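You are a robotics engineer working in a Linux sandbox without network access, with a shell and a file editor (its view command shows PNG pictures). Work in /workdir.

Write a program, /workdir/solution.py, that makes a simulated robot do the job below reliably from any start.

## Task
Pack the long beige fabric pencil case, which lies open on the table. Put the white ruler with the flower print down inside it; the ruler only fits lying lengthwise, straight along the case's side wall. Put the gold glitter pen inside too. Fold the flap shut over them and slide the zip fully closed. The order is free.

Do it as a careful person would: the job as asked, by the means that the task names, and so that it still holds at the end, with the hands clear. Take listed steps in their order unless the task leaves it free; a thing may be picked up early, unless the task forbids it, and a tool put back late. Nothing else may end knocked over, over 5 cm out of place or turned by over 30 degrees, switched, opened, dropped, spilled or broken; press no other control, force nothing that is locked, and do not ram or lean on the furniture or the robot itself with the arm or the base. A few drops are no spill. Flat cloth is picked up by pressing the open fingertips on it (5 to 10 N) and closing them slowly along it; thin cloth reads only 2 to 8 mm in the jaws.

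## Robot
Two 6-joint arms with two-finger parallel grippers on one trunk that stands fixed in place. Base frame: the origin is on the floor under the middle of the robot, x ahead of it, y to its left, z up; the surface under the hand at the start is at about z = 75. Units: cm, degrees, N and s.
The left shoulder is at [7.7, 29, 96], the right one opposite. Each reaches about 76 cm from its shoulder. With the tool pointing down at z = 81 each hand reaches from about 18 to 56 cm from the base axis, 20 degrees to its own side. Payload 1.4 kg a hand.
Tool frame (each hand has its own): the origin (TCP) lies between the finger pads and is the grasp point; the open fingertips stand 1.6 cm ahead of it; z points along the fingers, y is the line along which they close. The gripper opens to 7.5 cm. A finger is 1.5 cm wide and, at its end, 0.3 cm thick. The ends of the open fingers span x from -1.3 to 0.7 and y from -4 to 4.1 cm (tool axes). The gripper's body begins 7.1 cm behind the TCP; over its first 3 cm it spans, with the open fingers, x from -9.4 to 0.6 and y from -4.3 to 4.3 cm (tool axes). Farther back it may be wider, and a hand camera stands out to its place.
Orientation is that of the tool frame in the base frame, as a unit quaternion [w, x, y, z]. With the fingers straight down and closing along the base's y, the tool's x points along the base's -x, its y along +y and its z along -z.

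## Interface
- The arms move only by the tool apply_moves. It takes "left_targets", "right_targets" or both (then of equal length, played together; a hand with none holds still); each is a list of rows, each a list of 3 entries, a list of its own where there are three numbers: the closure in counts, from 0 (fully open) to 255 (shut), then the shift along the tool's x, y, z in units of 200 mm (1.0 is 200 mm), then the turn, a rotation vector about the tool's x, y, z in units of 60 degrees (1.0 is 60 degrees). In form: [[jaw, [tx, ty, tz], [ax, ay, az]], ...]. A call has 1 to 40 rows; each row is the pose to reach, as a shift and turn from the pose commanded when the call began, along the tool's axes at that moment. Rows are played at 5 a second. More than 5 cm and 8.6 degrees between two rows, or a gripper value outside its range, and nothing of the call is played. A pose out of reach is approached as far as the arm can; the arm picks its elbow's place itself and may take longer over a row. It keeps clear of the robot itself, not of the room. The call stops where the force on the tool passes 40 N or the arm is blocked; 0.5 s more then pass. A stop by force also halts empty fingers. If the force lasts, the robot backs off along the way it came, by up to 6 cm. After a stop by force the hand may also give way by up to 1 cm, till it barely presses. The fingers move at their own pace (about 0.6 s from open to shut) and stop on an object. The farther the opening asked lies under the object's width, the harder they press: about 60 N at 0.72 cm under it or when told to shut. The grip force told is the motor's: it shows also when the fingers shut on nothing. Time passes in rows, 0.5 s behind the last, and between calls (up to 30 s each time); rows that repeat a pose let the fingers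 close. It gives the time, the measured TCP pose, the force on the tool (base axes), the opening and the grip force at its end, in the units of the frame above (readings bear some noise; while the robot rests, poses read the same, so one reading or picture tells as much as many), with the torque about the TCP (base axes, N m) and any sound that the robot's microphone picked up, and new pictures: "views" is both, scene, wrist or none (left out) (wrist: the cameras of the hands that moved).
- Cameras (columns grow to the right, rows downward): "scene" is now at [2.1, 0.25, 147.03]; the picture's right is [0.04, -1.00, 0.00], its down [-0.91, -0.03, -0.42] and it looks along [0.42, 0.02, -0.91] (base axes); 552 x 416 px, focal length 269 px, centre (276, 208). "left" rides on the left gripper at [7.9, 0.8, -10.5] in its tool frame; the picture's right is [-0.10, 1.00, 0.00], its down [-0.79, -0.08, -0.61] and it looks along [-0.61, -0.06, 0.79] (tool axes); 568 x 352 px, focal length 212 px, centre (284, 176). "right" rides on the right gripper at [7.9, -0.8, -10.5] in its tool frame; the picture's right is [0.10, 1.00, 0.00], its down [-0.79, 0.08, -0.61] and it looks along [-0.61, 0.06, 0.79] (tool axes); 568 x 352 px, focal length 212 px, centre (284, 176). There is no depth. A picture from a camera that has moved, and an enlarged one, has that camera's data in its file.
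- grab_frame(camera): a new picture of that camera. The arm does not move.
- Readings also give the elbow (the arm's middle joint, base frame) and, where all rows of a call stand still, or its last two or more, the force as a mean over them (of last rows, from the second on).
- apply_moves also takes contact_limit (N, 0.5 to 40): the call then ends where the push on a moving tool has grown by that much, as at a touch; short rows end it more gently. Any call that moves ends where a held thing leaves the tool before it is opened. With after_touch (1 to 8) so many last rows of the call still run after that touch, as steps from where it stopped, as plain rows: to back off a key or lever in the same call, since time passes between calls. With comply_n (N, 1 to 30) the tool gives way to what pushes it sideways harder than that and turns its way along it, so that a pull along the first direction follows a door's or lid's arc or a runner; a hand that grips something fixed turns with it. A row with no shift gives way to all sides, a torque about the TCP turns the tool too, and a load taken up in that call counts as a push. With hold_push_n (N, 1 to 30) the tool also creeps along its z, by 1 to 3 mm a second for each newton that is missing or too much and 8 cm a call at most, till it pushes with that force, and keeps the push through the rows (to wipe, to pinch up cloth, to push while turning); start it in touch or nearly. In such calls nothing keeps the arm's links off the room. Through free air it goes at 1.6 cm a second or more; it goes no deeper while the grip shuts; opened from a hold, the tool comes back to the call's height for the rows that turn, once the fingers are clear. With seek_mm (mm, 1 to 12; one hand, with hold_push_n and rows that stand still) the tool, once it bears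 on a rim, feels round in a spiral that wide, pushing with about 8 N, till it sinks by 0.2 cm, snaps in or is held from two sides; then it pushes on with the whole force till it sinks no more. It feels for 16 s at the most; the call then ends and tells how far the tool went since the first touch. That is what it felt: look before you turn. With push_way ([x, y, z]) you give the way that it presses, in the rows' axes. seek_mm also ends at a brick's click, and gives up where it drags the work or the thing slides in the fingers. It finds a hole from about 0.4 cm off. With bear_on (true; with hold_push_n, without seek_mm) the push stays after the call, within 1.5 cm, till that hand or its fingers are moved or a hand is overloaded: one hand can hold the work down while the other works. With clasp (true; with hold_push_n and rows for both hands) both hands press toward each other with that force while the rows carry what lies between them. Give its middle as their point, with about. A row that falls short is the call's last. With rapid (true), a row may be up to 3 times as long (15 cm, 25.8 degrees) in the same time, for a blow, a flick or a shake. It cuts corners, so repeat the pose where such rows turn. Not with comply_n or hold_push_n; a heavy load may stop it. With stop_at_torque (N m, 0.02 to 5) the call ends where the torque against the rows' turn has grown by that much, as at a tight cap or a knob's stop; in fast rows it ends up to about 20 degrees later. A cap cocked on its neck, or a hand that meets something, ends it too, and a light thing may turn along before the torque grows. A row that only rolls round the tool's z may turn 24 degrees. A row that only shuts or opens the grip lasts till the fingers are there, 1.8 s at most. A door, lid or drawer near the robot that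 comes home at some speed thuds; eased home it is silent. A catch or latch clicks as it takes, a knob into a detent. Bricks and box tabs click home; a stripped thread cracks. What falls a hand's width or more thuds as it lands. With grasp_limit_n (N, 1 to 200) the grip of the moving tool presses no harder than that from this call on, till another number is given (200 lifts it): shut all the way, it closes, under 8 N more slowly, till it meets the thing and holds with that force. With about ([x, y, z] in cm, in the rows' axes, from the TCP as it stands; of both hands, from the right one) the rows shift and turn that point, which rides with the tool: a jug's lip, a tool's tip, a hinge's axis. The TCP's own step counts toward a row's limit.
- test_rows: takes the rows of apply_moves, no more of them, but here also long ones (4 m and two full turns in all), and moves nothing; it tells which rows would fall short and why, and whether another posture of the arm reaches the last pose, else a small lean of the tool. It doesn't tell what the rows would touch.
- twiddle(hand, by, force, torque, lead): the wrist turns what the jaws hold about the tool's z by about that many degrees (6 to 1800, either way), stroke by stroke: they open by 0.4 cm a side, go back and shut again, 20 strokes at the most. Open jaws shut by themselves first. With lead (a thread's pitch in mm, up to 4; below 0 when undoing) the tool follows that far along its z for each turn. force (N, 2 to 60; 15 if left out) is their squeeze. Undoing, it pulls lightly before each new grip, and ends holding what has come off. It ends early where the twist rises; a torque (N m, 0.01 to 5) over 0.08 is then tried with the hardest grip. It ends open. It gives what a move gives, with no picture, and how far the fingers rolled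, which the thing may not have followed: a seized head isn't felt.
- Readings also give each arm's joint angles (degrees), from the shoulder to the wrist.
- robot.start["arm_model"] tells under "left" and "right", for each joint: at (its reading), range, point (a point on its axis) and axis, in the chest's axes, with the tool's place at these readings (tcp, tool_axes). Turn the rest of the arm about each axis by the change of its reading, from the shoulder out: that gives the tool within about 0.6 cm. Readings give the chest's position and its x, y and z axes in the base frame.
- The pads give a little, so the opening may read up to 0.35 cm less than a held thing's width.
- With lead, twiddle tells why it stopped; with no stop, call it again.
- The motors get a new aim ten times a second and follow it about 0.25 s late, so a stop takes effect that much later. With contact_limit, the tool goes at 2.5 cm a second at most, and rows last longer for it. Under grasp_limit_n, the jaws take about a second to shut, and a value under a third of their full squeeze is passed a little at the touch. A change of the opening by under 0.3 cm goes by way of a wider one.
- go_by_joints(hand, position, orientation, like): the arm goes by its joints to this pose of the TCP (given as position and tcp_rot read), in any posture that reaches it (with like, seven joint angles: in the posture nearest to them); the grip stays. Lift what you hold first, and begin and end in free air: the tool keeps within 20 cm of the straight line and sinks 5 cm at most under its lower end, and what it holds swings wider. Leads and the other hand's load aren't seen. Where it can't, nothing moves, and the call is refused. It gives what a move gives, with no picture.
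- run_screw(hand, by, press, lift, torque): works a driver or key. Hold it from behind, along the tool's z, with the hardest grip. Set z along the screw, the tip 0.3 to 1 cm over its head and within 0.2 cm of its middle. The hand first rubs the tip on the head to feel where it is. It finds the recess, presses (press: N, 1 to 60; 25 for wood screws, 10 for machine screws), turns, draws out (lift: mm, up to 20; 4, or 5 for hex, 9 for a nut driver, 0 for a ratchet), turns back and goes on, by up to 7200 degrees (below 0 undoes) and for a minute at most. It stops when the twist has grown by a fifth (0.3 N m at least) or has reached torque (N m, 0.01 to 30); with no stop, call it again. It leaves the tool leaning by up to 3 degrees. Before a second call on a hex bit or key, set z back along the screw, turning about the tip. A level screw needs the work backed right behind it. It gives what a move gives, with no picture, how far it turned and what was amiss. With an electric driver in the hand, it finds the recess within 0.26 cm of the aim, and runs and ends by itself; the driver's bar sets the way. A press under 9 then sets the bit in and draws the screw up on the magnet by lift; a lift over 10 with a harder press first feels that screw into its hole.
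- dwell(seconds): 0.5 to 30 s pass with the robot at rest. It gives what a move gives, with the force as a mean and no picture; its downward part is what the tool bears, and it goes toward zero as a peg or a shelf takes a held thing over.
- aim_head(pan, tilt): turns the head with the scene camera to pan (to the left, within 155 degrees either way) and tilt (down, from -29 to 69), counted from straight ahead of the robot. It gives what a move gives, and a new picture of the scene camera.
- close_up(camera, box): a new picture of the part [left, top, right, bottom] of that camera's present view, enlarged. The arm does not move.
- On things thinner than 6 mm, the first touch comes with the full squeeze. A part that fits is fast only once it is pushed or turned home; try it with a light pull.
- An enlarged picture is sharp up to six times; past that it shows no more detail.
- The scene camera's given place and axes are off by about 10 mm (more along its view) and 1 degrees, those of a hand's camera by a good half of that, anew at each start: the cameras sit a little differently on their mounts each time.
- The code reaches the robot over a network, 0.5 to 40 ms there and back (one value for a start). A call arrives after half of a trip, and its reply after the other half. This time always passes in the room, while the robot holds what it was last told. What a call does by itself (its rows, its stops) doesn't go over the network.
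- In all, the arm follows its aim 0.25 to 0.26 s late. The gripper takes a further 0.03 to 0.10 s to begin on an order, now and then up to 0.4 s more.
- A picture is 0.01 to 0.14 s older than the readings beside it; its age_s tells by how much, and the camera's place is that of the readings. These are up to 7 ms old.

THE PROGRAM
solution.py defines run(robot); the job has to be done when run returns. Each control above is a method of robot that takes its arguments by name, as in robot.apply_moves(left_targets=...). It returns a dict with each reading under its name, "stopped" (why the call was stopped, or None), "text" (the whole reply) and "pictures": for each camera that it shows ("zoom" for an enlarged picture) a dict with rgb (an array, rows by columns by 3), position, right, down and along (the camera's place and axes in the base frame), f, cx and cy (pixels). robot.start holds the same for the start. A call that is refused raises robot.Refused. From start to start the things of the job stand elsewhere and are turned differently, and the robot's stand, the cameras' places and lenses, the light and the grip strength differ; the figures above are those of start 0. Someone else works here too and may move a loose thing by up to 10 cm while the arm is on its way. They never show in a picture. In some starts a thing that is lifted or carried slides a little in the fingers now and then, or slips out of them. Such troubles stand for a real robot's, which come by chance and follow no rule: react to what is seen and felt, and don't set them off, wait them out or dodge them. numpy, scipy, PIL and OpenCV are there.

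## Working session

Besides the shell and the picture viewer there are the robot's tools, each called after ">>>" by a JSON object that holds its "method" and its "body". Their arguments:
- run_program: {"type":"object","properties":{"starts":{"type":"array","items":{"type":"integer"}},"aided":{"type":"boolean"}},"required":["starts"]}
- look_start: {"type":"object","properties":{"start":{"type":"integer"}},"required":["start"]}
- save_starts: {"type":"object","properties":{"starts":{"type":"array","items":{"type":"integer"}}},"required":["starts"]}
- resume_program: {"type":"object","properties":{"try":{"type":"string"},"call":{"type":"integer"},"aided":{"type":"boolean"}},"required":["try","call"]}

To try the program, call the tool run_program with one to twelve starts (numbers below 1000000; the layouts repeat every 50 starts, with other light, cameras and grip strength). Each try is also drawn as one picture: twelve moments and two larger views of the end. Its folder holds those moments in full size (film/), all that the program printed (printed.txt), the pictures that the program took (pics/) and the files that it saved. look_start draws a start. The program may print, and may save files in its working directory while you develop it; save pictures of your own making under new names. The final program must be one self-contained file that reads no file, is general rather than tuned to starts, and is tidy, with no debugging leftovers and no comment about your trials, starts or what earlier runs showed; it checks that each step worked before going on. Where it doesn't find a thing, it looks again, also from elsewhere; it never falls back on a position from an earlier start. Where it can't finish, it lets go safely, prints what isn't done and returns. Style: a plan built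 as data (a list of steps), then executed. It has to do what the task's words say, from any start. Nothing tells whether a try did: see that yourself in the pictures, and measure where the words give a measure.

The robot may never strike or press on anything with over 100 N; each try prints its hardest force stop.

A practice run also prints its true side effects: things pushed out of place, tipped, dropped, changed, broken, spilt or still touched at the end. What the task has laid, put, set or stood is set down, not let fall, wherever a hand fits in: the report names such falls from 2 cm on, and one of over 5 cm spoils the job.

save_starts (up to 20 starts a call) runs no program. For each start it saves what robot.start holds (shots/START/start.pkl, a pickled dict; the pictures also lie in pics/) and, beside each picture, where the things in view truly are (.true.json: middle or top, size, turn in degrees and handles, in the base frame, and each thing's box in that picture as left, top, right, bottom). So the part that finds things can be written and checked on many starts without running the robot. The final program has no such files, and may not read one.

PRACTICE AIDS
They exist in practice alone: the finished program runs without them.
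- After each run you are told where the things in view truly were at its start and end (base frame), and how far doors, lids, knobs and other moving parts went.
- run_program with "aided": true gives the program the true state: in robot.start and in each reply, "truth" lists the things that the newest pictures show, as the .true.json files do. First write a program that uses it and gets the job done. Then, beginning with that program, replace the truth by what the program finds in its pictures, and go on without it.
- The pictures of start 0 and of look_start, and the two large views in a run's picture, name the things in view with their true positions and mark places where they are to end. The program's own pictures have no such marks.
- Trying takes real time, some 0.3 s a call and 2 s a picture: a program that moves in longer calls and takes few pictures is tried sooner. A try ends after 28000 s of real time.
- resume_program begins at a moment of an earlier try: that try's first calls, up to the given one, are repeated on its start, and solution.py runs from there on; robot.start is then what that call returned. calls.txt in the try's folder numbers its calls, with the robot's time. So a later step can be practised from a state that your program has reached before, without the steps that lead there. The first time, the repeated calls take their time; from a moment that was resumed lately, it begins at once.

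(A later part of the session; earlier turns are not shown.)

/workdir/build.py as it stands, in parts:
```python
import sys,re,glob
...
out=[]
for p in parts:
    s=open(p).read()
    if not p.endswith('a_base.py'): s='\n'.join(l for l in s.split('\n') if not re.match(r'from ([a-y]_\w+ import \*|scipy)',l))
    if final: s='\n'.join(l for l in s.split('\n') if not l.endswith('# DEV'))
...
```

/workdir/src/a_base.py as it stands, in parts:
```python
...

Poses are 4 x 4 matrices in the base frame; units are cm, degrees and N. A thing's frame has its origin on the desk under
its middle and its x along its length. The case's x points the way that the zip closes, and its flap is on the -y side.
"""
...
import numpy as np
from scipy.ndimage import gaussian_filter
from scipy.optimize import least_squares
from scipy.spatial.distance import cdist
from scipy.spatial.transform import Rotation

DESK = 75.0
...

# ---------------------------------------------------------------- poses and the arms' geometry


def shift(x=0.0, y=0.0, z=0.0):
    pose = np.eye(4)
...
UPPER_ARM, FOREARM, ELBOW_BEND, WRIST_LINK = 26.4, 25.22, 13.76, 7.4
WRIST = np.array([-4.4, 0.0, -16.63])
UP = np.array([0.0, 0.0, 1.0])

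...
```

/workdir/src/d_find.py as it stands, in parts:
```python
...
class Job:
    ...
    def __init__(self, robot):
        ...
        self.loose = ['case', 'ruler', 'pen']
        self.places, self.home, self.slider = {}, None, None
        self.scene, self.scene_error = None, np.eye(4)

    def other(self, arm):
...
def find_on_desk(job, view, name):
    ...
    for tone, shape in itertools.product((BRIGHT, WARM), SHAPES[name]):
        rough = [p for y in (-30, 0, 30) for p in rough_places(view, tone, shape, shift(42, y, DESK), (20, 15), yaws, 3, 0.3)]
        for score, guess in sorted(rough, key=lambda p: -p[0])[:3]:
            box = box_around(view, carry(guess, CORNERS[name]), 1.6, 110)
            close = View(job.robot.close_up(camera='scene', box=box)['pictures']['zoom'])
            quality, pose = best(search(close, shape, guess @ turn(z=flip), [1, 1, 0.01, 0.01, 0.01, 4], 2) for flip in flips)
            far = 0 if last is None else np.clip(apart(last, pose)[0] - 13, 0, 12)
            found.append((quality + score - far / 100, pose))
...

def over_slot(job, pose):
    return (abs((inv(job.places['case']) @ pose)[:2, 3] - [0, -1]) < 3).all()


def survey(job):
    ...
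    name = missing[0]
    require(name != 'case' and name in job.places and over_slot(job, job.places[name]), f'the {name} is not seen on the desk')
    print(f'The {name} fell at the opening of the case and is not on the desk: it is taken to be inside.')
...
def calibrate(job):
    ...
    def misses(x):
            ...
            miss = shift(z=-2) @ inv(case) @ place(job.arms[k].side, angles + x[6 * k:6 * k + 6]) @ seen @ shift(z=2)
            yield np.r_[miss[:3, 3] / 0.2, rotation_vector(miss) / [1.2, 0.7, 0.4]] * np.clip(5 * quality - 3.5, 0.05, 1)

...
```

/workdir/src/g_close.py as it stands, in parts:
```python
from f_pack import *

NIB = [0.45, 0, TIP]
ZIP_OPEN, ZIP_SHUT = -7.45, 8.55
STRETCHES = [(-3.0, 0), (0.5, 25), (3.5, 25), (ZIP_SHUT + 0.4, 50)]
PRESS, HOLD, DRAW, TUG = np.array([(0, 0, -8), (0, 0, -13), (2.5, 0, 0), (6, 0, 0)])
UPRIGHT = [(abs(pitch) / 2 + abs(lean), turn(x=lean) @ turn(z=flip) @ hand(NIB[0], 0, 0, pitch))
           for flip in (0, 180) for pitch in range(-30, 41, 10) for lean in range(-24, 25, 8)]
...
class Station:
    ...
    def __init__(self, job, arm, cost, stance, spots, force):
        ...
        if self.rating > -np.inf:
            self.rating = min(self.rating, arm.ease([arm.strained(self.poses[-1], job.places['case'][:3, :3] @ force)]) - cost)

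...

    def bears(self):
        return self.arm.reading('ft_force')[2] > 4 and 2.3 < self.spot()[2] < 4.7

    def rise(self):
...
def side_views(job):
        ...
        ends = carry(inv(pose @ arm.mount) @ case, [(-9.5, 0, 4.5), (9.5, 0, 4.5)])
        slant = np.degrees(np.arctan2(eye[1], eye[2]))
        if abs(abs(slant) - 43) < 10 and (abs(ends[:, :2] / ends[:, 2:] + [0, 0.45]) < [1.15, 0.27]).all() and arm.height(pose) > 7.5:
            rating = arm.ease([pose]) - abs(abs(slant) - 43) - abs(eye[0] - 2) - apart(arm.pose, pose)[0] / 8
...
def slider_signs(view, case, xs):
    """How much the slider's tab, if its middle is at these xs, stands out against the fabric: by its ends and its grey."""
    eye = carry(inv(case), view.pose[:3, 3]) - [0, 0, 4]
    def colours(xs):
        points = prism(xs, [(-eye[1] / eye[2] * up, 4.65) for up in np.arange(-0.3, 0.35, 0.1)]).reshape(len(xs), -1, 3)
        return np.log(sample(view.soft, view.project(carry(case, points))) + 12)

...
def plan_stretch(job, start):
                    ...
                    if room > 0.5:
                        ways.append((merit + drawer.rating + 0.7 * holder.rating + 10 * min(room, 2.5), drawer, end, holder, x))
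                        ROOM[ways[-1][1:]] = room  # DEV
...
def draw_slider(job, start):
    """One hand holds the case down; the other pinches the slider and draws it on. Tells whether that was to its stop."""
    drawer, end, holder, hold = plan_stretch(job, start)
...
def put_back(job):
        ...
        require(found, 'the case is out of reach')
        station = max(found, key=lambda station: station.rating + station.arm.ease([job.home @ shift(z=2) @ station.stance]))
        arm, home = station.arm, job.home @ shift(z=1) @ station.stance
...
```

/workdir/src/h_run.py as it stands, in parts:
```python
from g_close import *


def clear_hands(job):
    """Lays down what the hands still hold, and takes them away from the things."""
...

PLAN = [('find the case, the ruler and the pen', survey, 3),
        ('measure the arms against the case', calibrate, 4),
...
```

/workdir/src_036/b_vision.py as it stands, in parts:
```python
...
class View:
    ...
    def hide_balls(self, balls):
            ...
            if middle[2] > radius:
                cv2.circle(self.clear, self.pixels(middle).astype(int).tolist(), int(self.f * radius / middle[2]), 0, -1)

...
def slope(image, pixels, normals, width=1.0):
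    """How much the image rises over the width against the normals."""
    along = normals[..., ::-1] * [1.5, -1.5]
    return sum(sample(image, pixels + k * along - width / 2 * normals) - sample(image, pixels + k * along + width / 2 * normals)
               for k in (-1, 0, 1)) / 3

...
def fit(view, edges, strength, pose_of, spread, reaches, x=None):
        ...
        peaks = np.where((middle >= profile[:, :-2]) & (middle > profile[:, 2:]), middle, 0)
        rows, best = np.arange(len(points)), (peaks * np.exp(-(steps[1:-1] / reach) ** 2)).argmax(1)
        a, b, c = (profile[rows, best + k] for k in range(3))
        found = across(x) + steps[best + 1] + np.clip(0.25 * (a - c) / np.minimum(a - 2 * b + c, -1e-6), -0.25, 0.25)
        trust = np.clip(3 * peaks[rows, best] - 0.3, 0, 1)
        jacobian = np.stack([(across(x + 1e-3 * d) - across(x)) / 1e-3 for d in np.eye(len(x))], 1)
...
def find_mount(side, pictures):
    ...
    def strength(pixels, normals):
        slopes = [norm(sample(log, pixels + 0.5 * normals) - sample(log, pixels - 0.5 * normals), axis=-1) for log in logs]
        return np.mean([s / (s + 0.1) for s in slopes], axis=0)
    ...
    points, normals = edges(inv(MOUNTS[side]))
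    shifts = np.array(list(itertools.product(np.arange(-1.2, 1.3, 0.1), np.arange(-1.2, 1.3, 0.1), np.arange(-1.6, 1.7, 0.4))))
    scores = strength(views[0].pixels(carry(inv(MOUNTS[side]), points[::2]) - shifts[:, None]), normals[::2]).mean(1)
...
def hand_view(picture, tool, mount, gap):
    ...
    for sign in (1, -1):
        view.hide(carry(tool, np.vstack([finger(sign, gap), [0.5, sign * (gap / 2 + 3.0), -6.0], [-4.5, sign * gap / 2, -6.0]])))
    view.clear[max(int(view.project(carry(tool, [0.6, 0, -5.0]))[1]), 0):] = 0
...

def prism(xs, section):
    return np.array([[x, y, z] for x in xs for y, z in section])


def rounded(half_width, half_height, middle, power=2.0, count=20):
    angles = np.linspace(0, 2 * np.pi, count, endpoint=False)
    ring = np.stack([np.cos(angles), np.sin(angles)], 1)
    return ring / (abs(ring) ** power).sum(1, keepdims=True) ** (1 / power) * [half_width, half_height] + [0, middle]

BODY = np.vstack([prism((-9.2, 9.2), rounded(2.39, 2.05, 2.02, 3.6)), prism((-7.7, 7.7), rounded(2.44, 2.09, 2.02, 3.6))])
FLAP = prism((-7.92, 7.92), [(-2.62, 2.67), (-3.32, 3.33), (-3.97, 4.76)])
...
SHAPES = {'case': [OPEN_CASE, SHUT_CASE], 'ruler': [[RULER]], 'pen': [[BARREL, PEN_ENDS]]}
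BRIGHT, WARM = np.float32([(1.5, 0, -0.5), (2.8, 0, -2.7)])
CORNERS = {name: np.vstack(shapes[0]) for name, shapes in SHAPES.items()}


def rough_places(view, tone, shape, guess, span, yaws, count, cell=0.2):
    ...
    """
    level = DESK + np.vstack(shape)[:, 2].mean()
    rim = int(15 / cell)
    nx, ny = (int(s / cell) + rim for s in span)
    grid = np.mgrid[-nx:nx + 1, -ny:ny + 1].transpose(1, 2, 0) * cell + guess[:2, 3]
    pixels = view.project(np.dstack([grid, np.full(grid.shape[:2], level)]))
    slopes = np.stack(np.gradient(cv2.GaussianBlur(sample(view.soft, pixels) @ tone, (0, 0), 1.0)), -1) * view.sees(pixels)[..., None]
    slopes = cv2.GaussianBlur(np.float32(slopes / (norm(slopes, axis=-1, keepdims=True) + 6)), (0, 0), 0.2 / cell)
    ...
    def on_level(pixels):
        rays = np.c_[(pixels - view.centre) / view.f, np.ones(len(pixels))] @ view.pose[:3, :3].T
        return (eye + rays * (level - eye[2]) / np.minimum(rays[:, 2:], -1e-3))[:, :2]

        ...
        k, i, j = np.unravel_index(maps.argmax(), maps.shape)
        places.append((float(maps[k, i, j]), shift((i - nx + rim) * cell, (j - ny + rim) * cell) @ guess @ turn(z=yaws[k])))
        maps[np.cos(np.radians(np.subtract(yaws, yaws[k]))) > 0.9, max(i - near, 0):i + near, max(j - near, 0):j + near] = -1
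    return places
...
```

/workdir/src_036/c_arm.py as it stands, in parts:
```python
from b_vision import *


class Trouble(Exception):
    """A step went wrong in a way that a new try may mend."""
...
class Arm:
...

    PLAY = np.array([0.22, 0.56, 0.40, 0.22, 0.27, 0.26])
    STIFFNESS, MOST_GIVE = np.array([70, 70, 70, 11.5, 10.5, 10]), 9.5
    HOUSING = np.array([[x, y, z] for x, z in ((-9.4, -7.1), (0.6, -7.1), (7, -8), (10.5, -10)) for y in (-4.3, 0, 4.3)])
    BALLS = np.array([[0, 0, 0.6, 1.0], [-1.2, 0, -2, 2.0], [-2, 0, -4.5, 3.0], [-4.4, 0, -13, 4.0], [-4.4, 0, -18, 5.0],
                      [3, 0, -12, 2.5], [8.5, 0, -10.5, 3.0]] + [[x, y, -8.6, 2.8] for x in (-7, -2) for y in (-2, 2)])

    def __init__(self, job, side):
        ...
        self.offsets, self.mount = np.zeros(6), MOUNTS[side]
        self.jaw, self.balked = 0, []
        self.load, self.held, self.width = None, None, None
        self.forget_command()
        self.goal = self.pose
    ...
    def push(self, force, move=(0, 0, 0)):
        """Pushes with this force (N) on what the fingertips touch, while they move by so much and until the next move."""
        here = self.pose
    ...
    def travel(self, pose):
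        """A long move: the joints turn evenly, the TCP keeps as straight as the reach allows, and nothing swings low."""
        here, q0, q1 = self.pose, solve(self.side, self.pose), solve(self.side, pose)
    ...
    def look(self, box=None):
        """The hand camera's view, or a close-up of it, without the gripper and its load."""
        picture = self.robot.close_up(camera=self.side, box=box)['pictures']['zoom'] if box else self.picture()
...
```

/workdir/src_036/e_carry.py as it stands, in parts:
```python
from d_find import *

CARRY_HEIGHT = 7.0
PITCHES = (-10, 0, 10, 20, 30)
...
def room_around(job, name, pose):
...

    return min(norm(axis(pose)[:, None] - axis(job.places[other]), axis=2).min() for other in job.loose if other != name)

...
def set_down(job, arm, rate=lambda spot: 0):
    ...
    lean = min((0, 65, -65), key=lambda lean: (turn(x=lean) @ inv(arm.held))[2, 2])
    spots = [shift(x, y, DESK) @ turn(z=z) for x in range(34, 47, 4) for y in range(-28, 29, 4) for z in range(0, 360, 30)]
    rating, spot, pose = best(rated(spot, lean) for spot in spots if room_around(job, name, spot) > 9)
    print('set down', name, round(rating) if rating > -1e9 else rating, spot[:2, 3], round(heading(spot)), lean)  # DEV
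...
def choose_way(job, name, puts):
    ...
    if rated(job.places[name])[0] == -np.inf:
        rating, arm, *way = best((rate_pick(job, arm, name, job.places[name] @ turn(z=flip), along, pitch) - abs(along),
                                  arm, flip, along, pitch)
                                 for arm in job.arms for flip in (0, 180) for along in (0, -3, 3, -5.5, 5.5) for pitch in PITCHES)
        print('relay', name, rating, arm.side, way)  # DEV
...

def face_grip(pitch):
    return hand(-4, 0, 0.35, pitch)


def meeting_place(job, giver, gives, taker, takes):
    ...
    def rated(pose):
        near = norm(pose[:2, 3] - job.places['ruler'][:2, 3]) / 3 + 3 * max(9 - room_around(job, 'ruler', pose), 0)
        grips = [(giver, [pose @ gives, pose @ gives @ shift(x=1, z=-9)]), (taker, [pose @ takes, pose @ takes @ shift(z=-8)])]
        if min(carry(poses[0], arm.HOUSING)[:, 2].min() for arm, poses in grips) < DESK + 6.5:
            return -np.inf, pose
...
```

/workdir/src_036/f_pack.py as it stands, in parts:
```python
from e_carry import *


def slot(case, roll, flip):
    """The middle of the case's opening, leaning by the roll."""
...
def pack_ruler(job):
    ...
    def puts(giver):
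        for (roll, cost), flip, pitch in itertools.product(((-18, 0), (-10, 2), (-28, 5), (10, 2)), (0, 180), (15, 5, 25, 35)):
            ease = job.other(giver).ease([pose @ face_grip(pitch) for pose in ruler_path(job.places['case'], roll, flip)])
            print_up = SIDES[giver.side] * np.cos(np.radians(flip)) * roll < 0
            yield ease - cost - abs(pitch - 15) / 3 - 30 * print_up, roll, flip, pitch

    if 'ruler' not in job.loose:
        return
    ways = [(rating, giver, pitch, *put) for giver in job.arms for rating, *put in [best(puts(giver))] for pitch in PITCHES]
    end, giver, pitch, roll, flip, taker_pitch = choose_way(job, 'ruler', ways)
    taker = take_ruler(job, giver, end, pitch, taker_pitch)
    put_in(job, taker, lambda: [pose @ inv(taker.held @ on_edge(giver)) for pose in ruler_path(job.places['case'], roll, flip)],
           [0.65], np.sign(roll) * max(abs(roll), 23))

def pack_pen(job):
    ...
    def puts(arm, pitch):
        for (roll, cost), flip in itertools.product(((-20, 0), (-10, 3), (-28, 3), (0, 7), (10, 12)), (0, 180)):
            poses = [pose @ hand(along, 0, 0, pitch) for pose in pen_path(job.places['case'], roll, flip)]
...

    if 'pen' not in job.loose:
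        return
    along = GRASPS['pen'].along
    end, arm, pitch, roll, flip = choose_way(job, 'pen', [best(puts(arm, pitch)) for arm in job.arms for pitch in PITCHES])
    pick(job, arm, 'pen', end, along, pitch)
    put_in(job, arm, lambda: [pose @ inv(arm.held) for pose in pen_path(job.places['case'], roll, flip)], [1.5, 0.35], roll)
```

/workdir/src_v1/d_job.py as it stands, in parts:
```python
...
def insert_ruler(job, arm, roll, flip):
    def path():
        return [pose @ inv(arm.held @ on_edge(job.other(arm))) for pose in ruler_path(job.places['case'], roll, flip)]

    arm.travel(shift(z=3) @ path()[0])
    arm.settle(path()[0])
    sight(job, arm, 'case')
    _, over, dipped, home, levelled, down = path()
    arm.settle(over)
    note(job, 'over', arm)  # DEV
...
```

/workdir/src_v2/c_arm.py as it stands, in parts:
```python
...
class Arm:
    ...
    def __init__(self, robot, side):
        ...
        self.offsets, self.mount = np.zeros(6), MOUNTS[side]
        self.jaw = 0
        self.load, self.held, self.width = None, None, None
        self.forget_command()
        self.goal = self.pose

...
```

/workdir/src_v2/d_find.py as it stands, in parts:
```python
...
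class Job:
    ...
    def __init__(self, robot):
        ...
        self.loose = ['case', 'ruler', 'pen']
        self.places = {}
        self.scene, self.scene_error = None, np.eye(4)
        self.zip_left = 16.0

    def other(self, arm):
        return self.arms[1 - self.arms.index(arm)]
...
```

```bash
cd /workdir && cat > ed.py <<'E'
def sub(f,*pairs):
    p='/workdir/src/'+f; s=open(p).read()
    for a,b in pairs:
        assert s.count(a)==1,(f,a,s.count(a)); s=s.replace(a,b)
    open(p,'w').write(s)
E
python - <<'E'
from ed import sub
H=lambda t:'# '+'-'*40+' '+t+'\n\n'
sub('a_base.py',
('''Poses are 4 x 4 matrices in the base frame; units are cm, degrees and N. A thing's frame has its origin on the desk under
its middle and its x along its length. The case's x points the way that the zip closes, and its flap is on the -y side.''',
'''Poses are 4 x 4 matrices in the base frame; units are cm, degrees and N. A thing's frame has its origin on the desk
under its middle, and its x along its length. The zip closes toward the case's +x, and the flap is on its -y side.'''),
("# ---------------------------------------------------------------- poses and the arms' geometry\n\n\n",H("poses and the arms' geometry")),
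("WRIST = np.array([-4.4, 0.0, -16.63])\n","WRIST = np.array([-4.4, 0.0, -16.63])  # where the last two joints' axes meet, in the tool's frame\n"),
)
sub('b_vision.py',
('from scipy.ndimage import gaussian_filter\n\n\n','from scipy.ndimage import gaussian_filter\n\n\n'+H('fitting shapes to pictures')),
('''                cv2.circle(self.clear, self.pixels(middle).astype(int).tolist(), int(self.f * radius / middle[2]), 0, -1)''',
'''                size = int(self.f * radius / middle[2])
                cv2.circle(self.clear, self.pixels(middle).astype(int).tolist(), size, 0, -1)'''),
('''    along = normals[..., ::-1] * [1.5, -1.5]
    return sum(sample(image, pixels + k * along - width / 2 * normals) - sample(image, pixels + k * along + width / 2 * normals)
               for k in (-1, 0, 1)) / 3''','''    along, half = normals[..., ::-1] * [1.5, -1.5], width / 2 * normals
    spots = (pixels - along, pixels, pixels + along)
    return sum(sample(image, spot - half) - sample(image, spot + half) for spot in spots) / 3'''),
('''        rows, best = np.arange(len(points)), (peaks * np.exp(-(steps[1:-1] / reach) ** 2)).argmax(1)
        a, b, c = (profile[rows, best + k] for k in range(3))
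        found = across(x) + steps[best + 1] +''','''        rows, peak = np.arange(len(points)), (peaks * np.exp(-(steps[1:-1] / reach) ** 2)).argmax(1)
        a, b, c = (profile[rows, peak + k] for k in range(3))
        found = across(x) + steps[peak + 1] +'''),
('peaks[rows, best]','peaks[rows, peak]'),
('''        slopes = [norm(sample(log, pixels + 0.5 * normals) - sample(log, pixels - 0.5 * normals), axis=-1) for log in logs]''',
'''        slopes = [norm(sample(log, pixels + normals / 2) - sample(log, pixels - normals / 2), axis=-1) for log in logs]'''),
('''    shifts = np.array(list(itertools.product(np.arange(-1.2, 1.3, 0.1), np.arange(-1.2, 1.3, 0.1), np.arange(-1.6, 1.7, 0.4))))''',
'''    shifts = np.mgrid[-12:13, -12:13, -16:17:4].reshape(3, -1).T / 10'''),
('''        view.hide(carry(tool, np.vstack([finger(sign, gap), [0.5, sign * (gap / 2 + 3.0), -6.0], [-4.5, sign * gap / 2, -6.0]])))''',
'''        root = [[0.5, sign * (gap / 2 + 3.0), -6.0], [-4.5, sign * gap / 2, -6.0]]
        view.hide(carry(tool, np.vstack([finger(sign, gap), root])))'''),
('''def prism(xs, section):\n''','''def prism(xs, section):\n    """The points of a cross-section (y, z) at each of the xs."""\n'''),
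('''def rounded(half_width, half_height, middle, power=2.0, count=20):\n''','''def rounded(half_width, half_height, middle, power=2.0, count=20):\n    """An oval cross-section about this height; a higher power makes it more square."""\n'''),
('''BODY = np.vstack([prism((-9.2, 9.2), rounded(2.39, 2.05, 2.02, 3.6)), prism((-7.7, 7.7), rounded(2.44, 2.09, 2.02, 3.6))])''',
'''# A shape is a list of convex bodies, each given by its corners.
BODY = np.vstack([prism((-9.2, 9.2), rounded(2.39, 2.05, 2.02, 3.6)),
                  prism((-7.7, 7.7), rounded(2.44, 2.09, 2.02, 3.6))])'''),
('''BRIGHT, WARM = np.float32([(1.5, 0, -0.5), (2.8, 0, -2.7)])\nCORNERS = {name: np.vstack(shapes[0]) for name, shapes in SHAPES.items()}\n''',
'''CORNERS = {name: np.vstack(shapes[0]) for name, shapes in SHAPES.items()}\nBRIGHT, WARM = np.float32([(1.5, 0, -0.5), (2.8, 0, -2.7)])  # tones that tell the things from dark and from white ground\n'''),
('''    level = DESK + np.vstack(shape)[:, 2].mean()
''','''    height = DESK + np.vstack(shape)[:, 2].mean()
'''),
('np.full(grid.shape[:2], level)','np.full(grid.shape[:2], height)'),
('rays * (level - eye[2])','rays * (height - eye[2])'),
('''    slopes = np.stack(np.gradient(cv2.GaussianBlur(sample(view.soft, pixels) @ tone, (0, 0), 1.0)), -1) * view.sees(pixels)[..., None]''',
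'''    from_above = cv2.GaussianBlur(sample(view.soft, pixels) @ tone, (0, 0), 1.0)
    slopes = np.stack(np.gradient(from_above), -1) * view.sees(pixels)[..., None]'''),
('''        places.append((float(maps[k, i, j]), shift((i - nx + rim) * cell, (j - ny + rim) * cell) @ guess @ turn(z=yaws[k])))
        maps[np.cos(np.radians(np.subtract(yaws, yaws[k]))) > 0.9, max(i - near, 0):i + near, max(j - near, 0):j + near] = -1''',
'''        pose = shift((i - nx + rim) * cell, (j - ny + rim) * cell) @ guess @ turn(z=yaws[k])
        places.append((float(maps[k, i, j]), pose))
        alike = np.cos(np.radians(np.subtract(yaws, yaws[k]))) > 0.9
        maps[alike, max(i - near, 0):i + near, max(j - near, 0):j + near] = -1'''),
)
sub('c_arm.py',
('from b_vision import *\n\n\n','from b_vision import *\n\n\n'+H('moving an arm')),
('''    PLAY = np.array([0.22, 0.56, 0.40, 0.22, 0.27, 0.26])
    STIFFNESS, MOST_GIVE = np.array([70, 70, 70, 11.5, 10.5, 10]), 9.5
    HOUSING = np.array([[x, y, z] for x, z in ((-9.4, -7.1), (0.6, -7.1), (7, -8), (10.5, -10)) for y in (-4.3, 0, 4.3)])
    BALLS = np.array([[0, 0, 0.6, 1.0], [-1.2, 0, -2, 2.0], [-2, 0, -4.5, 3.0], [-4.4, 0, -13, 4.0], [-4.4, 0, -18, 5.0],
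                      [3, 0, -12, 2.5], [8.5, 0, -10.5, 3.0]] + [[x, y, -8.6, 2.8] for x in (-7, -2) for y in (-2, 2)])''',
'''    PLAY = np.array([0.22, 0.56, 0.40, 0.22, 0.27, 0.26])  # how far friction makes each joint trail its command
    STIFFNESS = np.array([70, 70, 70, 11.5, 10.5, 10])  # N m a radian
    MOST_GIVE = 9.5
    HOUSING = np.array([[x, y, z] for x, z in ((-9.4, -7.1), (0.6, -7.1), (7, -8), (10.5, -10))
                        for y in (-4.3, 0, 4.3)])  # the underside of the gripper's body and its camera
    BALLS = np.array([[0, 0, 0.6, 1.0], [-1.2, 0, -2, 2.0], [-2, 0, -4.5, 3.0], [-4.4, 0, -13, 4.0],
                      [-4.4, 0, -18, 5.0], [3, 0, -12, 2.5], [8.5, 0, -10.5, 3.0]]
                     + [[x, y, -8.6, 2.8] for x in (-7, -2) for y in (-2, 2)])'''),
('''        self.jaw, self.balked = 0, []
        self.load, self.held, self.width = None, None, None
''','''        self.jaw = 0
        self.balked = []  # poses that the arm has failed to reach
        self.load, self.held, self.width = None, None, None  # what it holds, its pose in the hand, and the jaws' gap
'''),
('''"""Pushes with this force (N) on what the fingertips touch, while they move by so much and until the next move."""''','''"""Pushes with this force on what the fingertips touch, while they move by so much and until the next move."""'''),
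('''"""A long move: the joints turn evenly, the TCP keeps as straight as the reach allows, and nothing swings low."""''','''"""A long move: the joints turn evenly, the TCP keeps as straight as the reach allows, nothing swings low."""'''),
('''or a close-up of it, without the gripper and its load."""''','''or a close-up of it, with the gripper masked."""'''),
)
sub('d_find.py',
('from scipy.optimize import least_squares\n\n\n','from scipy.optimize import least_squares\n\n\n'+H('finding the things')),
('''        self.places, self.home, self.slider = {}, None, None
        self.scene, self.scene_error = None, np.eye(4)
''','''        self.places = {}
        self.home = None  # where the case lay before the hands touched it
        self.slider = None  # where the fingers last had the slider
        self.scene, self.scene_error = None, np.eye(4)
'''),
('''        rough = [p for y in (-30, 0, 30) for p in rough_places(view, tone, shape, shift(42, y, DESK), (20, 15), yaws, 3, 0.3)]
        for score, guess in sorted(rough, key=lambda p: -p[0])[:3]:''',
'''        rough = [hit for y in (-30, 0, 30)
                 for hit in rough_places(view, tone, shape, shift(42, y, DESK), (20, 15), yaws, 3, 0.3)]
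        for score, guess in sorted(rough, key=lambda hit: -hit[0])[:3]:'''),
('''            quality, pose = best(search(close, shape, guess @ turn(z=flip), [1, 1, 0.01, 0.01, 0.01, 4], 2) for flip in flips)''',
'''            quality, pose = best(search(close, shape, guess @ turn(z=flip), [1, 1, 0.01, 0.01, 0.01, 4], 2)
                                 for flip in flips)'''),
('''def over_slot(job, pose):
    return (abs((inv(job.places['case']) @ pose)[:2, 3] - [0, -1]) < 3).all()
''','''def lost_over_slot(job, name):
    """Tells whether the thing was last known to be right over the case's opening."""
    if name == 'case' or name not in job.places:
        return False
    return (abs((inv(job.places['case']) @ job.places[name])[:2, 3] - [0, -1]) < 3).all()
'''),
('''    require(name != 'case' and name in job.places and over_slot(job, job.places[name]), f'the''','''    require(lost_over_slot(job, name), f'the'''),
('''            yield np.r_[miss[:3, 3] / 0.2, rotation_vector(miss) / [1.2, 0.7, 0.4]] * np.clip(5 * quality - 3.5, 0.05, 1)''',
'''            trust = np.clip(5 * quality - 3.5, 0.05, 1)
            yield trust * np.r_[miss[:3, 3] / 0.2, rotation_vector(miss) / [1.2, 0.7, 0.4]]'''),
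)
sub('e_carry.py',
('from d_find import *\n\n','from d_find import *\n\n'+H('picking up and carrying')),
('''    return min(norm(axis(pose)[:, None] - axis(job.places[other]), axis=2).min() for other in job.loose if other != name)''',
'''    return min(cdist(axis(pose), axis(job.places[other])).min() for other in job.loose if other != name)'''),
('''    spots = [shift(x, y, DESK) @ turn(z=z) for x in range(34, 47, 4) for y in range(-28, 29, 4) for z in range(0, 360, 30)]''',
'''    spots = [shift(x, y, DESK) @ turn(z=z)
             for x in range(34, 47, 4) for y in range(-28, 29, 4) for z in range(0, 360, 30)]'''),
('''        rating, arm, *way = best((rate_pick(job, arm, name, job.places[name] @ turn(z=flip), along, pitch) - abs(along),
                                  arm, flip, along, pitch)
                                 for arm in job.arms for flip in (0, 180) for along in (0, -3, 3, -5.5, 5.5) for pitch in PITCHES)''',
'''        picks = itertools.product(job.arms, (0, 180), (0, -3, 3, -5.5, 5.5), PITCHES)
        rating, arm, *way = best((rate_pick(job, arm, name, job.places[name] @ turn(z=flip), along, pitch) - abs(along),
                                  arm, flip, along, pitch) for arm, flip, along, pitch in picks)'''),
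('''def face_grip(pitch):\n''','''def face_grip(pitch):\n    """The grip on the faces of the ruler on edge, just under its upper edge."""\n'''),
('''        grips = [(giver, [pose @ gives, pose @ gives @ shift(x=1, z=-9)]), (taker, [pose @ takes, pose @ takes @ shift(z=-8)])]''',
'''        grips = [(giver, [pose @ gives, pose @ gives @ shift(x=1, z=-9)]),
                 (taker, [pose @ takes, pose @ takes @ shift(z=-8)])]'''),
)
sub('f_pack.py',
('from e_carry import *\n\n\n','from e_carry import *\n\n\n'+H('packing')+'''# Leans for going into the opening, each with its cost.
RULER_ROLLS = ((-18, 0), (-10, 2), (-28, 5), (10, 2))
PEN_ROLLS = ((-20, 0), (-10, 3), (-28, 3), (0, 7), (10, 12))


'''),
('''        for (roll, cost), flip, pitch in itertools.product(((-18, 0), (-10, 2), (-28, 5), (10, 2)), (0, 180), (15, 5, 25, 35)):
            ease = job.other(giver).ease([pose @ face_grip(pitch) for pose in ruler_path(job.places['case'], roll, flip)])
''','''        for (roll, cost), flip, pitch in itertools.product(RULER_ROLLS, (0, 180), (15, 5, 25, 35)):
            poses = [pose @ face_grip(pitch) for pose in ruler_path(job.places['case'], roll, flip)]
'''),
('''            yield ease - cost - abs(pitch - 15)''','''            yield job.other(giver).ease(poses) - cost - abs(pitch - 15)'''),
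('''    if 'ruler' not in job.loose:
        return
    ways = [(rating, giver, pitch, *put) for giver in job.arms for rating, *put in [best(puts(giver))] for pitch in PITCHES]
''','''    def path():
        return [pose @ inv(taker.held @ on_edge(giver)) for pose in ruler_path(job.places['case'], roll, flip)]

    if 'ruler' not in job.loose:
        return
    chosen = {giver: best(puts(giver)) for giver in job.arms}
    ways = [(rating, giver, pitch, *put) for giver, (rating, *put) in chosen.items() for pitch in PITCHES]
'''),
('''    put_in(job, taker, lambda: [pose @ inv(taker.held @ on_edge(giver)) for pose in ruler_path(job.places['case'], roll, flip)],
           [0.65], np.sign(roll) * max(abs(roll), 23))''','''    put_in(job, taker, path, [0.65], np.sign(roll) * max(abs(roll), 23))'''),
('''itertools.product(((-20, 0), (-10, 3), (-28, 3), (0, 7), (10, 12)), (0, 180))''','itertools.product(PEN_ROLLS, (0, 180))'),
('''    if 'pen' not in job.loose:
''','''    def path():
        return [pose @ inv(arm.held) for pose in pen_path(job.places['case'], roll, flip)]

    if 'pen' not in job.loose:
'''),
('''    end, arm, pitch, roll, flip = choose_way(job, 'pen', [best(puts(arm, pitch)) for arm in job.arms for pitch in PITCHES])
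''','''    ways = [best(puts(arm, pitch)) for arm in job.arms for pitch in PITCHES]
    end, arm, pitch, roll, flip = choose_way(job, 'pen', ways)
'''),
('''    put_in(job, arm, lambda: [pose @ inv(arm.held) for pose in pen_path(job.places['case'], roll, flip)], [1.5, 0.35], roll)''','''    put_in(job, arm, path, [1.5, 0.35], roll)'''),
)
sub('g_close.py',
('from f_pack import *\n\n','from f_pack import *\n\n'+H('the flap and the zip')),
('''NIB = [0.45, 0, TIP]
ZIP_OPEN, ZIP_SHUT = -7.45, 8.55
STRETCHES = [(-3.0, 0), (0.5, 25), (3.5, 25), (ZIP_SHUT + 0.4, 50)]
PRESS, HOLD, DRAW, TUG = np.array([(0, 0, -8), (0, 0, -13), (2.5, 0, 0), (6, 0, 0)])
''','''NIB = [0.45, 0, TIP]  # the fingertips' foremost point, in the tool's frame
ZIP_OPEN, ZIP_SHUT = -7.45, 8.55  # the slider's middle along the case
STRETCHES = [(-3.0, 0), (0.5, 25), (3.5, 25), (ZIP_SHUT + 0.4, 50)]  # where a draw may end, each with its merit
PRESS, HOLD, DRAW, TUG = np.array([(0, 0, -8), (0, 0, -13), (2.5, 0, 0), (6, 0, 0)])  # forces in the case's axes
# Stances of a hand over a spot of the case, each after its cost.
'''),
('''            self.rating = min(self.rating, arm.ease([arm.strained(self.poses[-1], job.places['case'][:3, :3] @ force)]) - cost)''',
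'''            strained = arm.strained(self.poses[-1], job.places['case'][:3, :3] @ force)
            self.rating = min(self.rating, arm.ease([strained]) - cost)'''),
('''    def bears(self):\n''','''    def bears(self):\n        """Tells whether the fingertips press on the case's top."""\n'''),
('''        slant = np.degrees(np.arctan2(eye[1], eye[2]))
        if abs(abs(slant) - 43) < 10 and (abs(ends[:, :2] / ends[:, 2:] + [0, 0.45]) < [1.15, 0.27]).all() and arm.height(pose) > 7.5:''',
'''        in_view = (abs(ends[:, :2] / ends[:, 2:] + [0, 0.45]) < [1.15, 0.27]).all()
        slant = np.degrees(np.arctan2(eye[1], eye[2]))
        if in_view and abs(abs(slant) - 43) < 10 and arm.height(pose) > 7.5:'''),
('''"""How much the slider's tab, if its middle is at these xs, stands out against the fabric: by its ends and its grey."""''','''"""How much the slider's tab stands out from the fabric, by its ends and its grey, if its middle is at these xs."""'''),
('''        points = prism(xs, [(-eye[1] / eye[2] * up, 4.65) for up in np.arange(-0.3, 0.35, 0.1)]).reshape(len(xs), -1, 3)
''','''        points = prism(xs, [(-eye[1] / eye[2] * up, 4.65) for up in np.arange(-0.3, 0.35, 0.1)])
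'''),
('view.project(carry(case, points))) + 12)','view.project(carry(case, points.reshape(len(xs), -1, 3)))) + 12)'),
('''                        ways.append((merit + drawer.rating + 0.7 * holder.rating + 10 * min(room, 2.5), drawer, end, holder, x))''',
'''                        rating = merit + drawer.rating + 0.7 * holder.rating + 10 * min(room, 2.5)
                        ways.append((rating, drawer, end, holder, x))'''),
('''"""One hand holds the case down; the other pinches the slider and draws it on. Tells whether that was to its stop."""''','''"""One hand holds the case down; the other pinches the slider and draws it on. Tells if that was to its stop."""'''),
('''        station = max(found, key=lambda station: station.rating + station.arm.ease([job.home @ shift(z=2) @ station.stance]))''',
'''        station = max(found, key=lambda way: way.rating + way.arm.ease([job.home @ shift(z=2) @ way.stance]))'''),
)
sub('h_run.py',
('from g_close import *\n\n\n','from g_close import *\n\n\n'+H('the plan')),
('PLAN = [(','# What each step is for, the step, and how many tries it gets.\nPLAN = [('),
)
E
python build.py final; awk 'length>120 {print FNR": "$0}' solution.py; grep -n -B3 -A3 '^# ------' solution.py | head -90; python -c "import solution"
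```

```text
310: BRIGHT, WARM = np.float32([(1.5, 0, -0.5), (2.8, 0, -2.7)])  # tones that tell the things from dark and from white ground
19-inv, norm = np.linalg.inv, np.linalg.norm
20-
21-
22:# ---------------------------------------- poses and the arms' geometry
23-
24-def shift(x=0.0, y=0.0, z=0.0):
25-    pose = np.eye(4)
--
109-    return shift(x, y, z) @ turn(y=180 - pitch) @ shift(z=-TIP)
110-
111-
112:# ---------------------------------------- fitting shapes to pictures
113-
114-class View:
115-    """A picture, with the pose of its camera."""
--
387-    return max((refine(view, shape, start, spread) for start in starts), key=lambda found: found[0])
388-
389-
390:# ---------------------------------------- moving an arm
391-
392-class Trouble(Exception):
393-    """A step went wrong in a way that a new try may mend."""
--
581-        return hand_view(picture, self.pose, self.mount, self.gap)
582-
583-
584:# ---------------------------------------- finding the things
585-
586-def best(ways):
587-    """The way with the highest rating, which is its first entry."""
--
756-    arm.held = inv(arm.pose) @ pose
757-
758-
759:# ---------------------------------------- picking up and carrying
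760-
761-CARRY_HEIGHT = 7.0
762-PITCHES = (-10, 0, 10, 20, 30)
--
929-    return taker
930-
931-
932:# ---------------------------------------- packing
933-
934-# Leans for going into the opening, each with its cost.
935-RULER_ROLLS = ((-18, 0), (-10, 2), (-28, 5), (10, 2))
--
1015-    put_in(job, arm, path, [1.5, 0.35], roll)
1016-
1017-
1018:# ---------------------------------------- the flap and the zip
1019-
1020-NIB = [0.45, 0, TIP]  # the fingertips' foremost point, in the tool's frame
1021-ZIP_OPEN, ZIP_SHUT = -7.45, 8.55  # the slider's middle along the case
--
1251-    raise Trouble('the case is out of its place')
1252-
1253-
1254:# ---------------------------------------- the plan
1255-
1256-def clear_hands(job):
1257-    """Lays down what the hands still hold, and takes them away from the things."""
```

```bash
cd /workdir && python - <<'E'
from ed import sub
sub('b_vision.py',("BRIGHT, WARM = np.float32([(1.5, 0, -0.5), (2.8, 0, -2.7)])  # tones that tell the things from dark and from white ground",
"BRIGHT, WARM = np.float32([(1.5, 0, -0.5), (2.8, 0, -2.7)])  # tones that tell things from dark and from white ground"))
E
cat > ex16.py <<'E'

_once=[]
def put_back_test(job):
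    if not _once:
        _once.append(1); job.home=shift(0,3.5 if job.home[1,3]<0 else -3.5)@job.places['case']@turn(z=12); say('home',job.home[:2,3],heading(job.home),'from',job.places['case'][:2,3])
    put_back(job); say('now',job.places['case'][:2,3],heading(job.places['case']))
PLAN[-2]=('leave the case in its place',put_back_test,3)
E
python build.py && cat ex16.py >> solution.py
```

```text
(no output)
```

>>> {"method": "run_program", "body": {"starts": [250,264,277], "aided": true}}

```text
start 250: the program ran to its end; ended at 388 s after 260 calls; force stops 0; side effects: none; picture: runs/037_start250/film.png
truly, at the start (base frame, cm): floral ruler middle [36.7, 27.3, 75.1], turned -14.0 degrees; pencil case top [33.3, 1.5, 75.3], turned -76.0 degrees; glitter pen middle [46.1, -27.7, 75.6], turned 6.0 degrees; pencil case flap middle [30.2, 0.7, 78.9], turned to 110.0 degrees (shut 0.0, open 110.0); pencil case zip middle [31.5, 8.9, 79.5], slid to 16.0 (shut 0.0, open 16.0); key ring middle [35.6, -9.4, 76.9], turned to -0.2 degrees (shut -5.0, open 110.0); pencil case middle [33.3, 1.5, 77.0], turned -76.0 degrees; zebra bookmark middle [58.3, -17.2, 76.5], turned -90.0 degrees; bird bookmark middle [60.2, -11.6, 76.5], turned -90.0 degrees; wrapped notebook middle [62.4, -15.1, 75.8], turned -90.0 degrees; wrapped craft mat middle [58.1, -28.9, 75.1], turned -91.0 degrees; pencil middle [64.2, -23.4, 75.4], turned -180.0 degrees; tape dispenser middle [66.0, 11.5, 78.6], turned -4.0 degrees; bear sticky note pack middle [57.6, -38.0, 75.2], turned -90.0 degrees; rubber stamp middle [55.0, 44.0, 78.9], turned -90.0 degrees; glue tape roller middle [64.8, -28.3, 75.7], turned -90.0 degrees
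truly, at the end (base frame, cm): pencil case top [33.1, -2.1, 75.3], turned -62.0 degrees; pencil case flap middle [32.0, -2.7, 78.7], turned to 0.0 degrees (shut 0.0, open 110.0); pencil case zip middle [37.1, -9.5, 79.5], slid to 0.0 (shut 0.0, open 16.0); clear sticky note pack middle [56.7, -58.0, 75.2], turned -90.0 degrees; bear sticky note pack middle [57.6, -38.0, 75.2], turned -90.0 degrees; cat index tab pack middle [59.6, -45.7, 75.2], turned -89.0 degrees
truly, parts that move: pencil case flap turns from 0 (shut) to 110 (open) degrees: 110 at the start, -0 to 110 on the way, 0 at the end; pencil case zip slides from 0 (shut) to 160 (open) mm: 160 at the start, -0 to 160 on the way, 0 at the end; key ring turns from -5 (shut) to 110 (open) degrees: -0.2 at the start, -3.8 to -0.2 on the way, -3.8 at the end; stapler arm turns from 0 (shut) to 9 (open) degrees: -0 at the start, -0 to -0 on the way, -0 at the end; pen button slides from 0 (shut) to 4 (open) mm: -0 at the start, -0 to -0 on the way, -0 at the end; letter scale tare button slides from 0 (shut) to 2 (open) mm: -0 at the start, -0 to -0 on the way, -0 at the end
home [32.58 -2.45] -62.21622056777781 from [32.58  1.05]
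now [32.6  -2.45] -62.263102409022636

start 264: the program ran to its end; ended at 599 s after 430 calls; force stops 0; side effects: none; picture: runs/037_start264/film.png
truly, at the start (base frame, cm): floral ruler middle [33.4, 8.2, 75.1], turned -33.0 degrees; pencil case top [46.5, 8.3, 75.3], turned -120.0 degrees; glitter pen middle [49.3, -8.3, 75.6], turned -34.0 degrees; pencil case flap middle [43.8, 9.9, 78.9], turned to 110.0 degrees (shut 0.0, open 110.0); key ring middle [40.6, -1.1, 76.9], turned to -0.2 degrees (shut -5.0, open 110.0); pencil case middle [46.5, 8.3, 77.0], turned -120.0 degrees; rubber stamp middle [60.0, 39.0, 78.9], turned -90.0 degrees
truly, at the end (base frame, cm): floral ruler middle [46.1, 4.7, 75.4], turned 163.0 degrees; pencil case top [46.6, 4.5, 75.3], turned -107.0 degrees; pencil case flap middle [45.4, 4.9, 78.7], turned to -0.0 degrees (shut 0.0, open 110.0); pencil case zip middle [44.2, -3.6, 79.5], slid to 0.0 (shut 0.0, open 16.0)
truly, parts that move: pencil case flap turns from 0 (shut) to 110 (open) degrees: 110 at the start, -0 to 110 on the way, -0 at the end; key ring turns from -5 (shut) to 110 (open) degrees: -0.2 at the start, -3.9 to -0.2 on the way, -3.9 at the end; stapler arm turns from 0 (shut) to 9 (open) degrees: -0 at the start, -0 to -0 on the way, -0 at the end; pencil case zip slides from 0 (shut) to 160 (open) mm: 160 at the start, -0 to 160 on the way, 0 at the end; pen button slides from 0 (shut) to 4 (open) mm: -0 at the start, -0 to -0 on the way, -0 at the end; letter scale tare button slides from 0 (shut) to 2 (open) mm: -0 at the start, -0 to -0 on the way, -0 at the end; top pedestal drawer slides from 0 (shut) to 455 (open) mm: 0 at the start, 0 to 0 on the way, 0 at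 the end
[105] pack_ruler: the left arm stopped short: stopped in row 3 (left hand): the held thing left the tool; the commande
[150] pack_ruler: the left arm stopped short: stopped in row 5 (left hand): the held thing left the tool; the commande
[195] pack_ruler: the left arm stopped short: stopped in row 6 (left hand): the held thing left the tool; the commande
[295] pack_pen: the left arm stopped short: stopped in row 6 (left hand): the held thing left the tool; the commande
[315] pack_pen: the pen is not where it was
[350] pack_pen: the pen slipped out
home [46.02  4.28] -106.9407060179036 from [46.02  7.78]
now [45.89  4.29] -106.99046478825676

start 277: the program ran to its end; ended at 396 s after 269 calls; force stops 0; side effects: none; picture: runs/037_start277/film.png
truly, at the start (base frame, cm): floral ruler middle [39.9, 33.2, 75.1], turned -92.0 degrees; pencil case top [52.5, -5.5, 75.3], turned 89.0 degrees; glitter pen middle [39.0, 0.8, 75.6], turned -162.0 degrees; pencil case flap middle [55.7, -5.6, 78.9], turned to 110.0 degrees (shut 0.0, open 110.0); pencil case middle [52.5, -5.5, 77.0], turned 89.0 degrees; key ring middle [53.1, 5.6, 76.9], turned to -0.2 degrees (shut -5.0, open 110.0); zebra bookmark middle [63.3, -12.2, 76.5], turned -90.0 degrees; wrapped craft mat middle [63.1, -23.9, 75.1], turned -91.0 degrees; bird bookmark middle [65.2, -6.6, 76.5], turned -90.0 degrees; bear sticky note pack middle [62.6, -33.0, 75.2], turned -90.0 degrees; wrapped notebook middle [67.4, -10.1, 75.8], turned -90.0 degrees
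truly, at the end (base frame, cm): pencil case top [52.7, -2.1, 75.3], turned 99.0 degrees; pencil case flap middle [53.9, -1.9, 78.7], turned to -0.0 degrees (shut 0.0, open 110.0); pencil case zip middle [51.3, 6.2, 79.5], slid to -0.0 (shut 0.0, open 16.0)
truly, parts that move: pencil case flap turns from 0 (shut) to 110 (open) degrees: 110 at the start, -0 to 110 on the way, -0 at the end; key ring turns from -5 (shut) to 110 (open) degrees: -0.2 at the start, -4.5 to -0.2 on the way, -4.5 at the end; pencil case zip slides from 0 (shut) to 160 (open) mm: 160 at the start, -0 to 160 on the way, -0 at the end; pen button slides from 0 (shut) to 4 (open) mm: -0 at the start, -0 to -0 on the way, -0 at the end; stapler arm turns from 0 (shut) to 9 (open) degrees: -0 at the start, -0 to -0 on the way, -0 at the end
home [52.4  -1.09] 98.67901273385368 from [52.4  -4.59]
now [52.17 -1.1 ] 98.88614796663755
```

```bash
cd /workdir && python build.py final && grep -n -E "DEV|dev_|note\(|say\(|truth|ROOM|open\(" solution.py; grep -n "print(" solution.py; wc -l solution.py
```

```text
676:    print(f'The {name} fell at the opening of the case and is not on the desk: it is taken to be inside.')
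1297:            print(f'Trying to {task}: {trouble}')
1306:            print('Not done:', '; '.join(task for task, _, _ in PLAN[index:-1]))
1308:    print('The ruler and the pen are in the case, and its zip is closed.')
1308 solution.py
```

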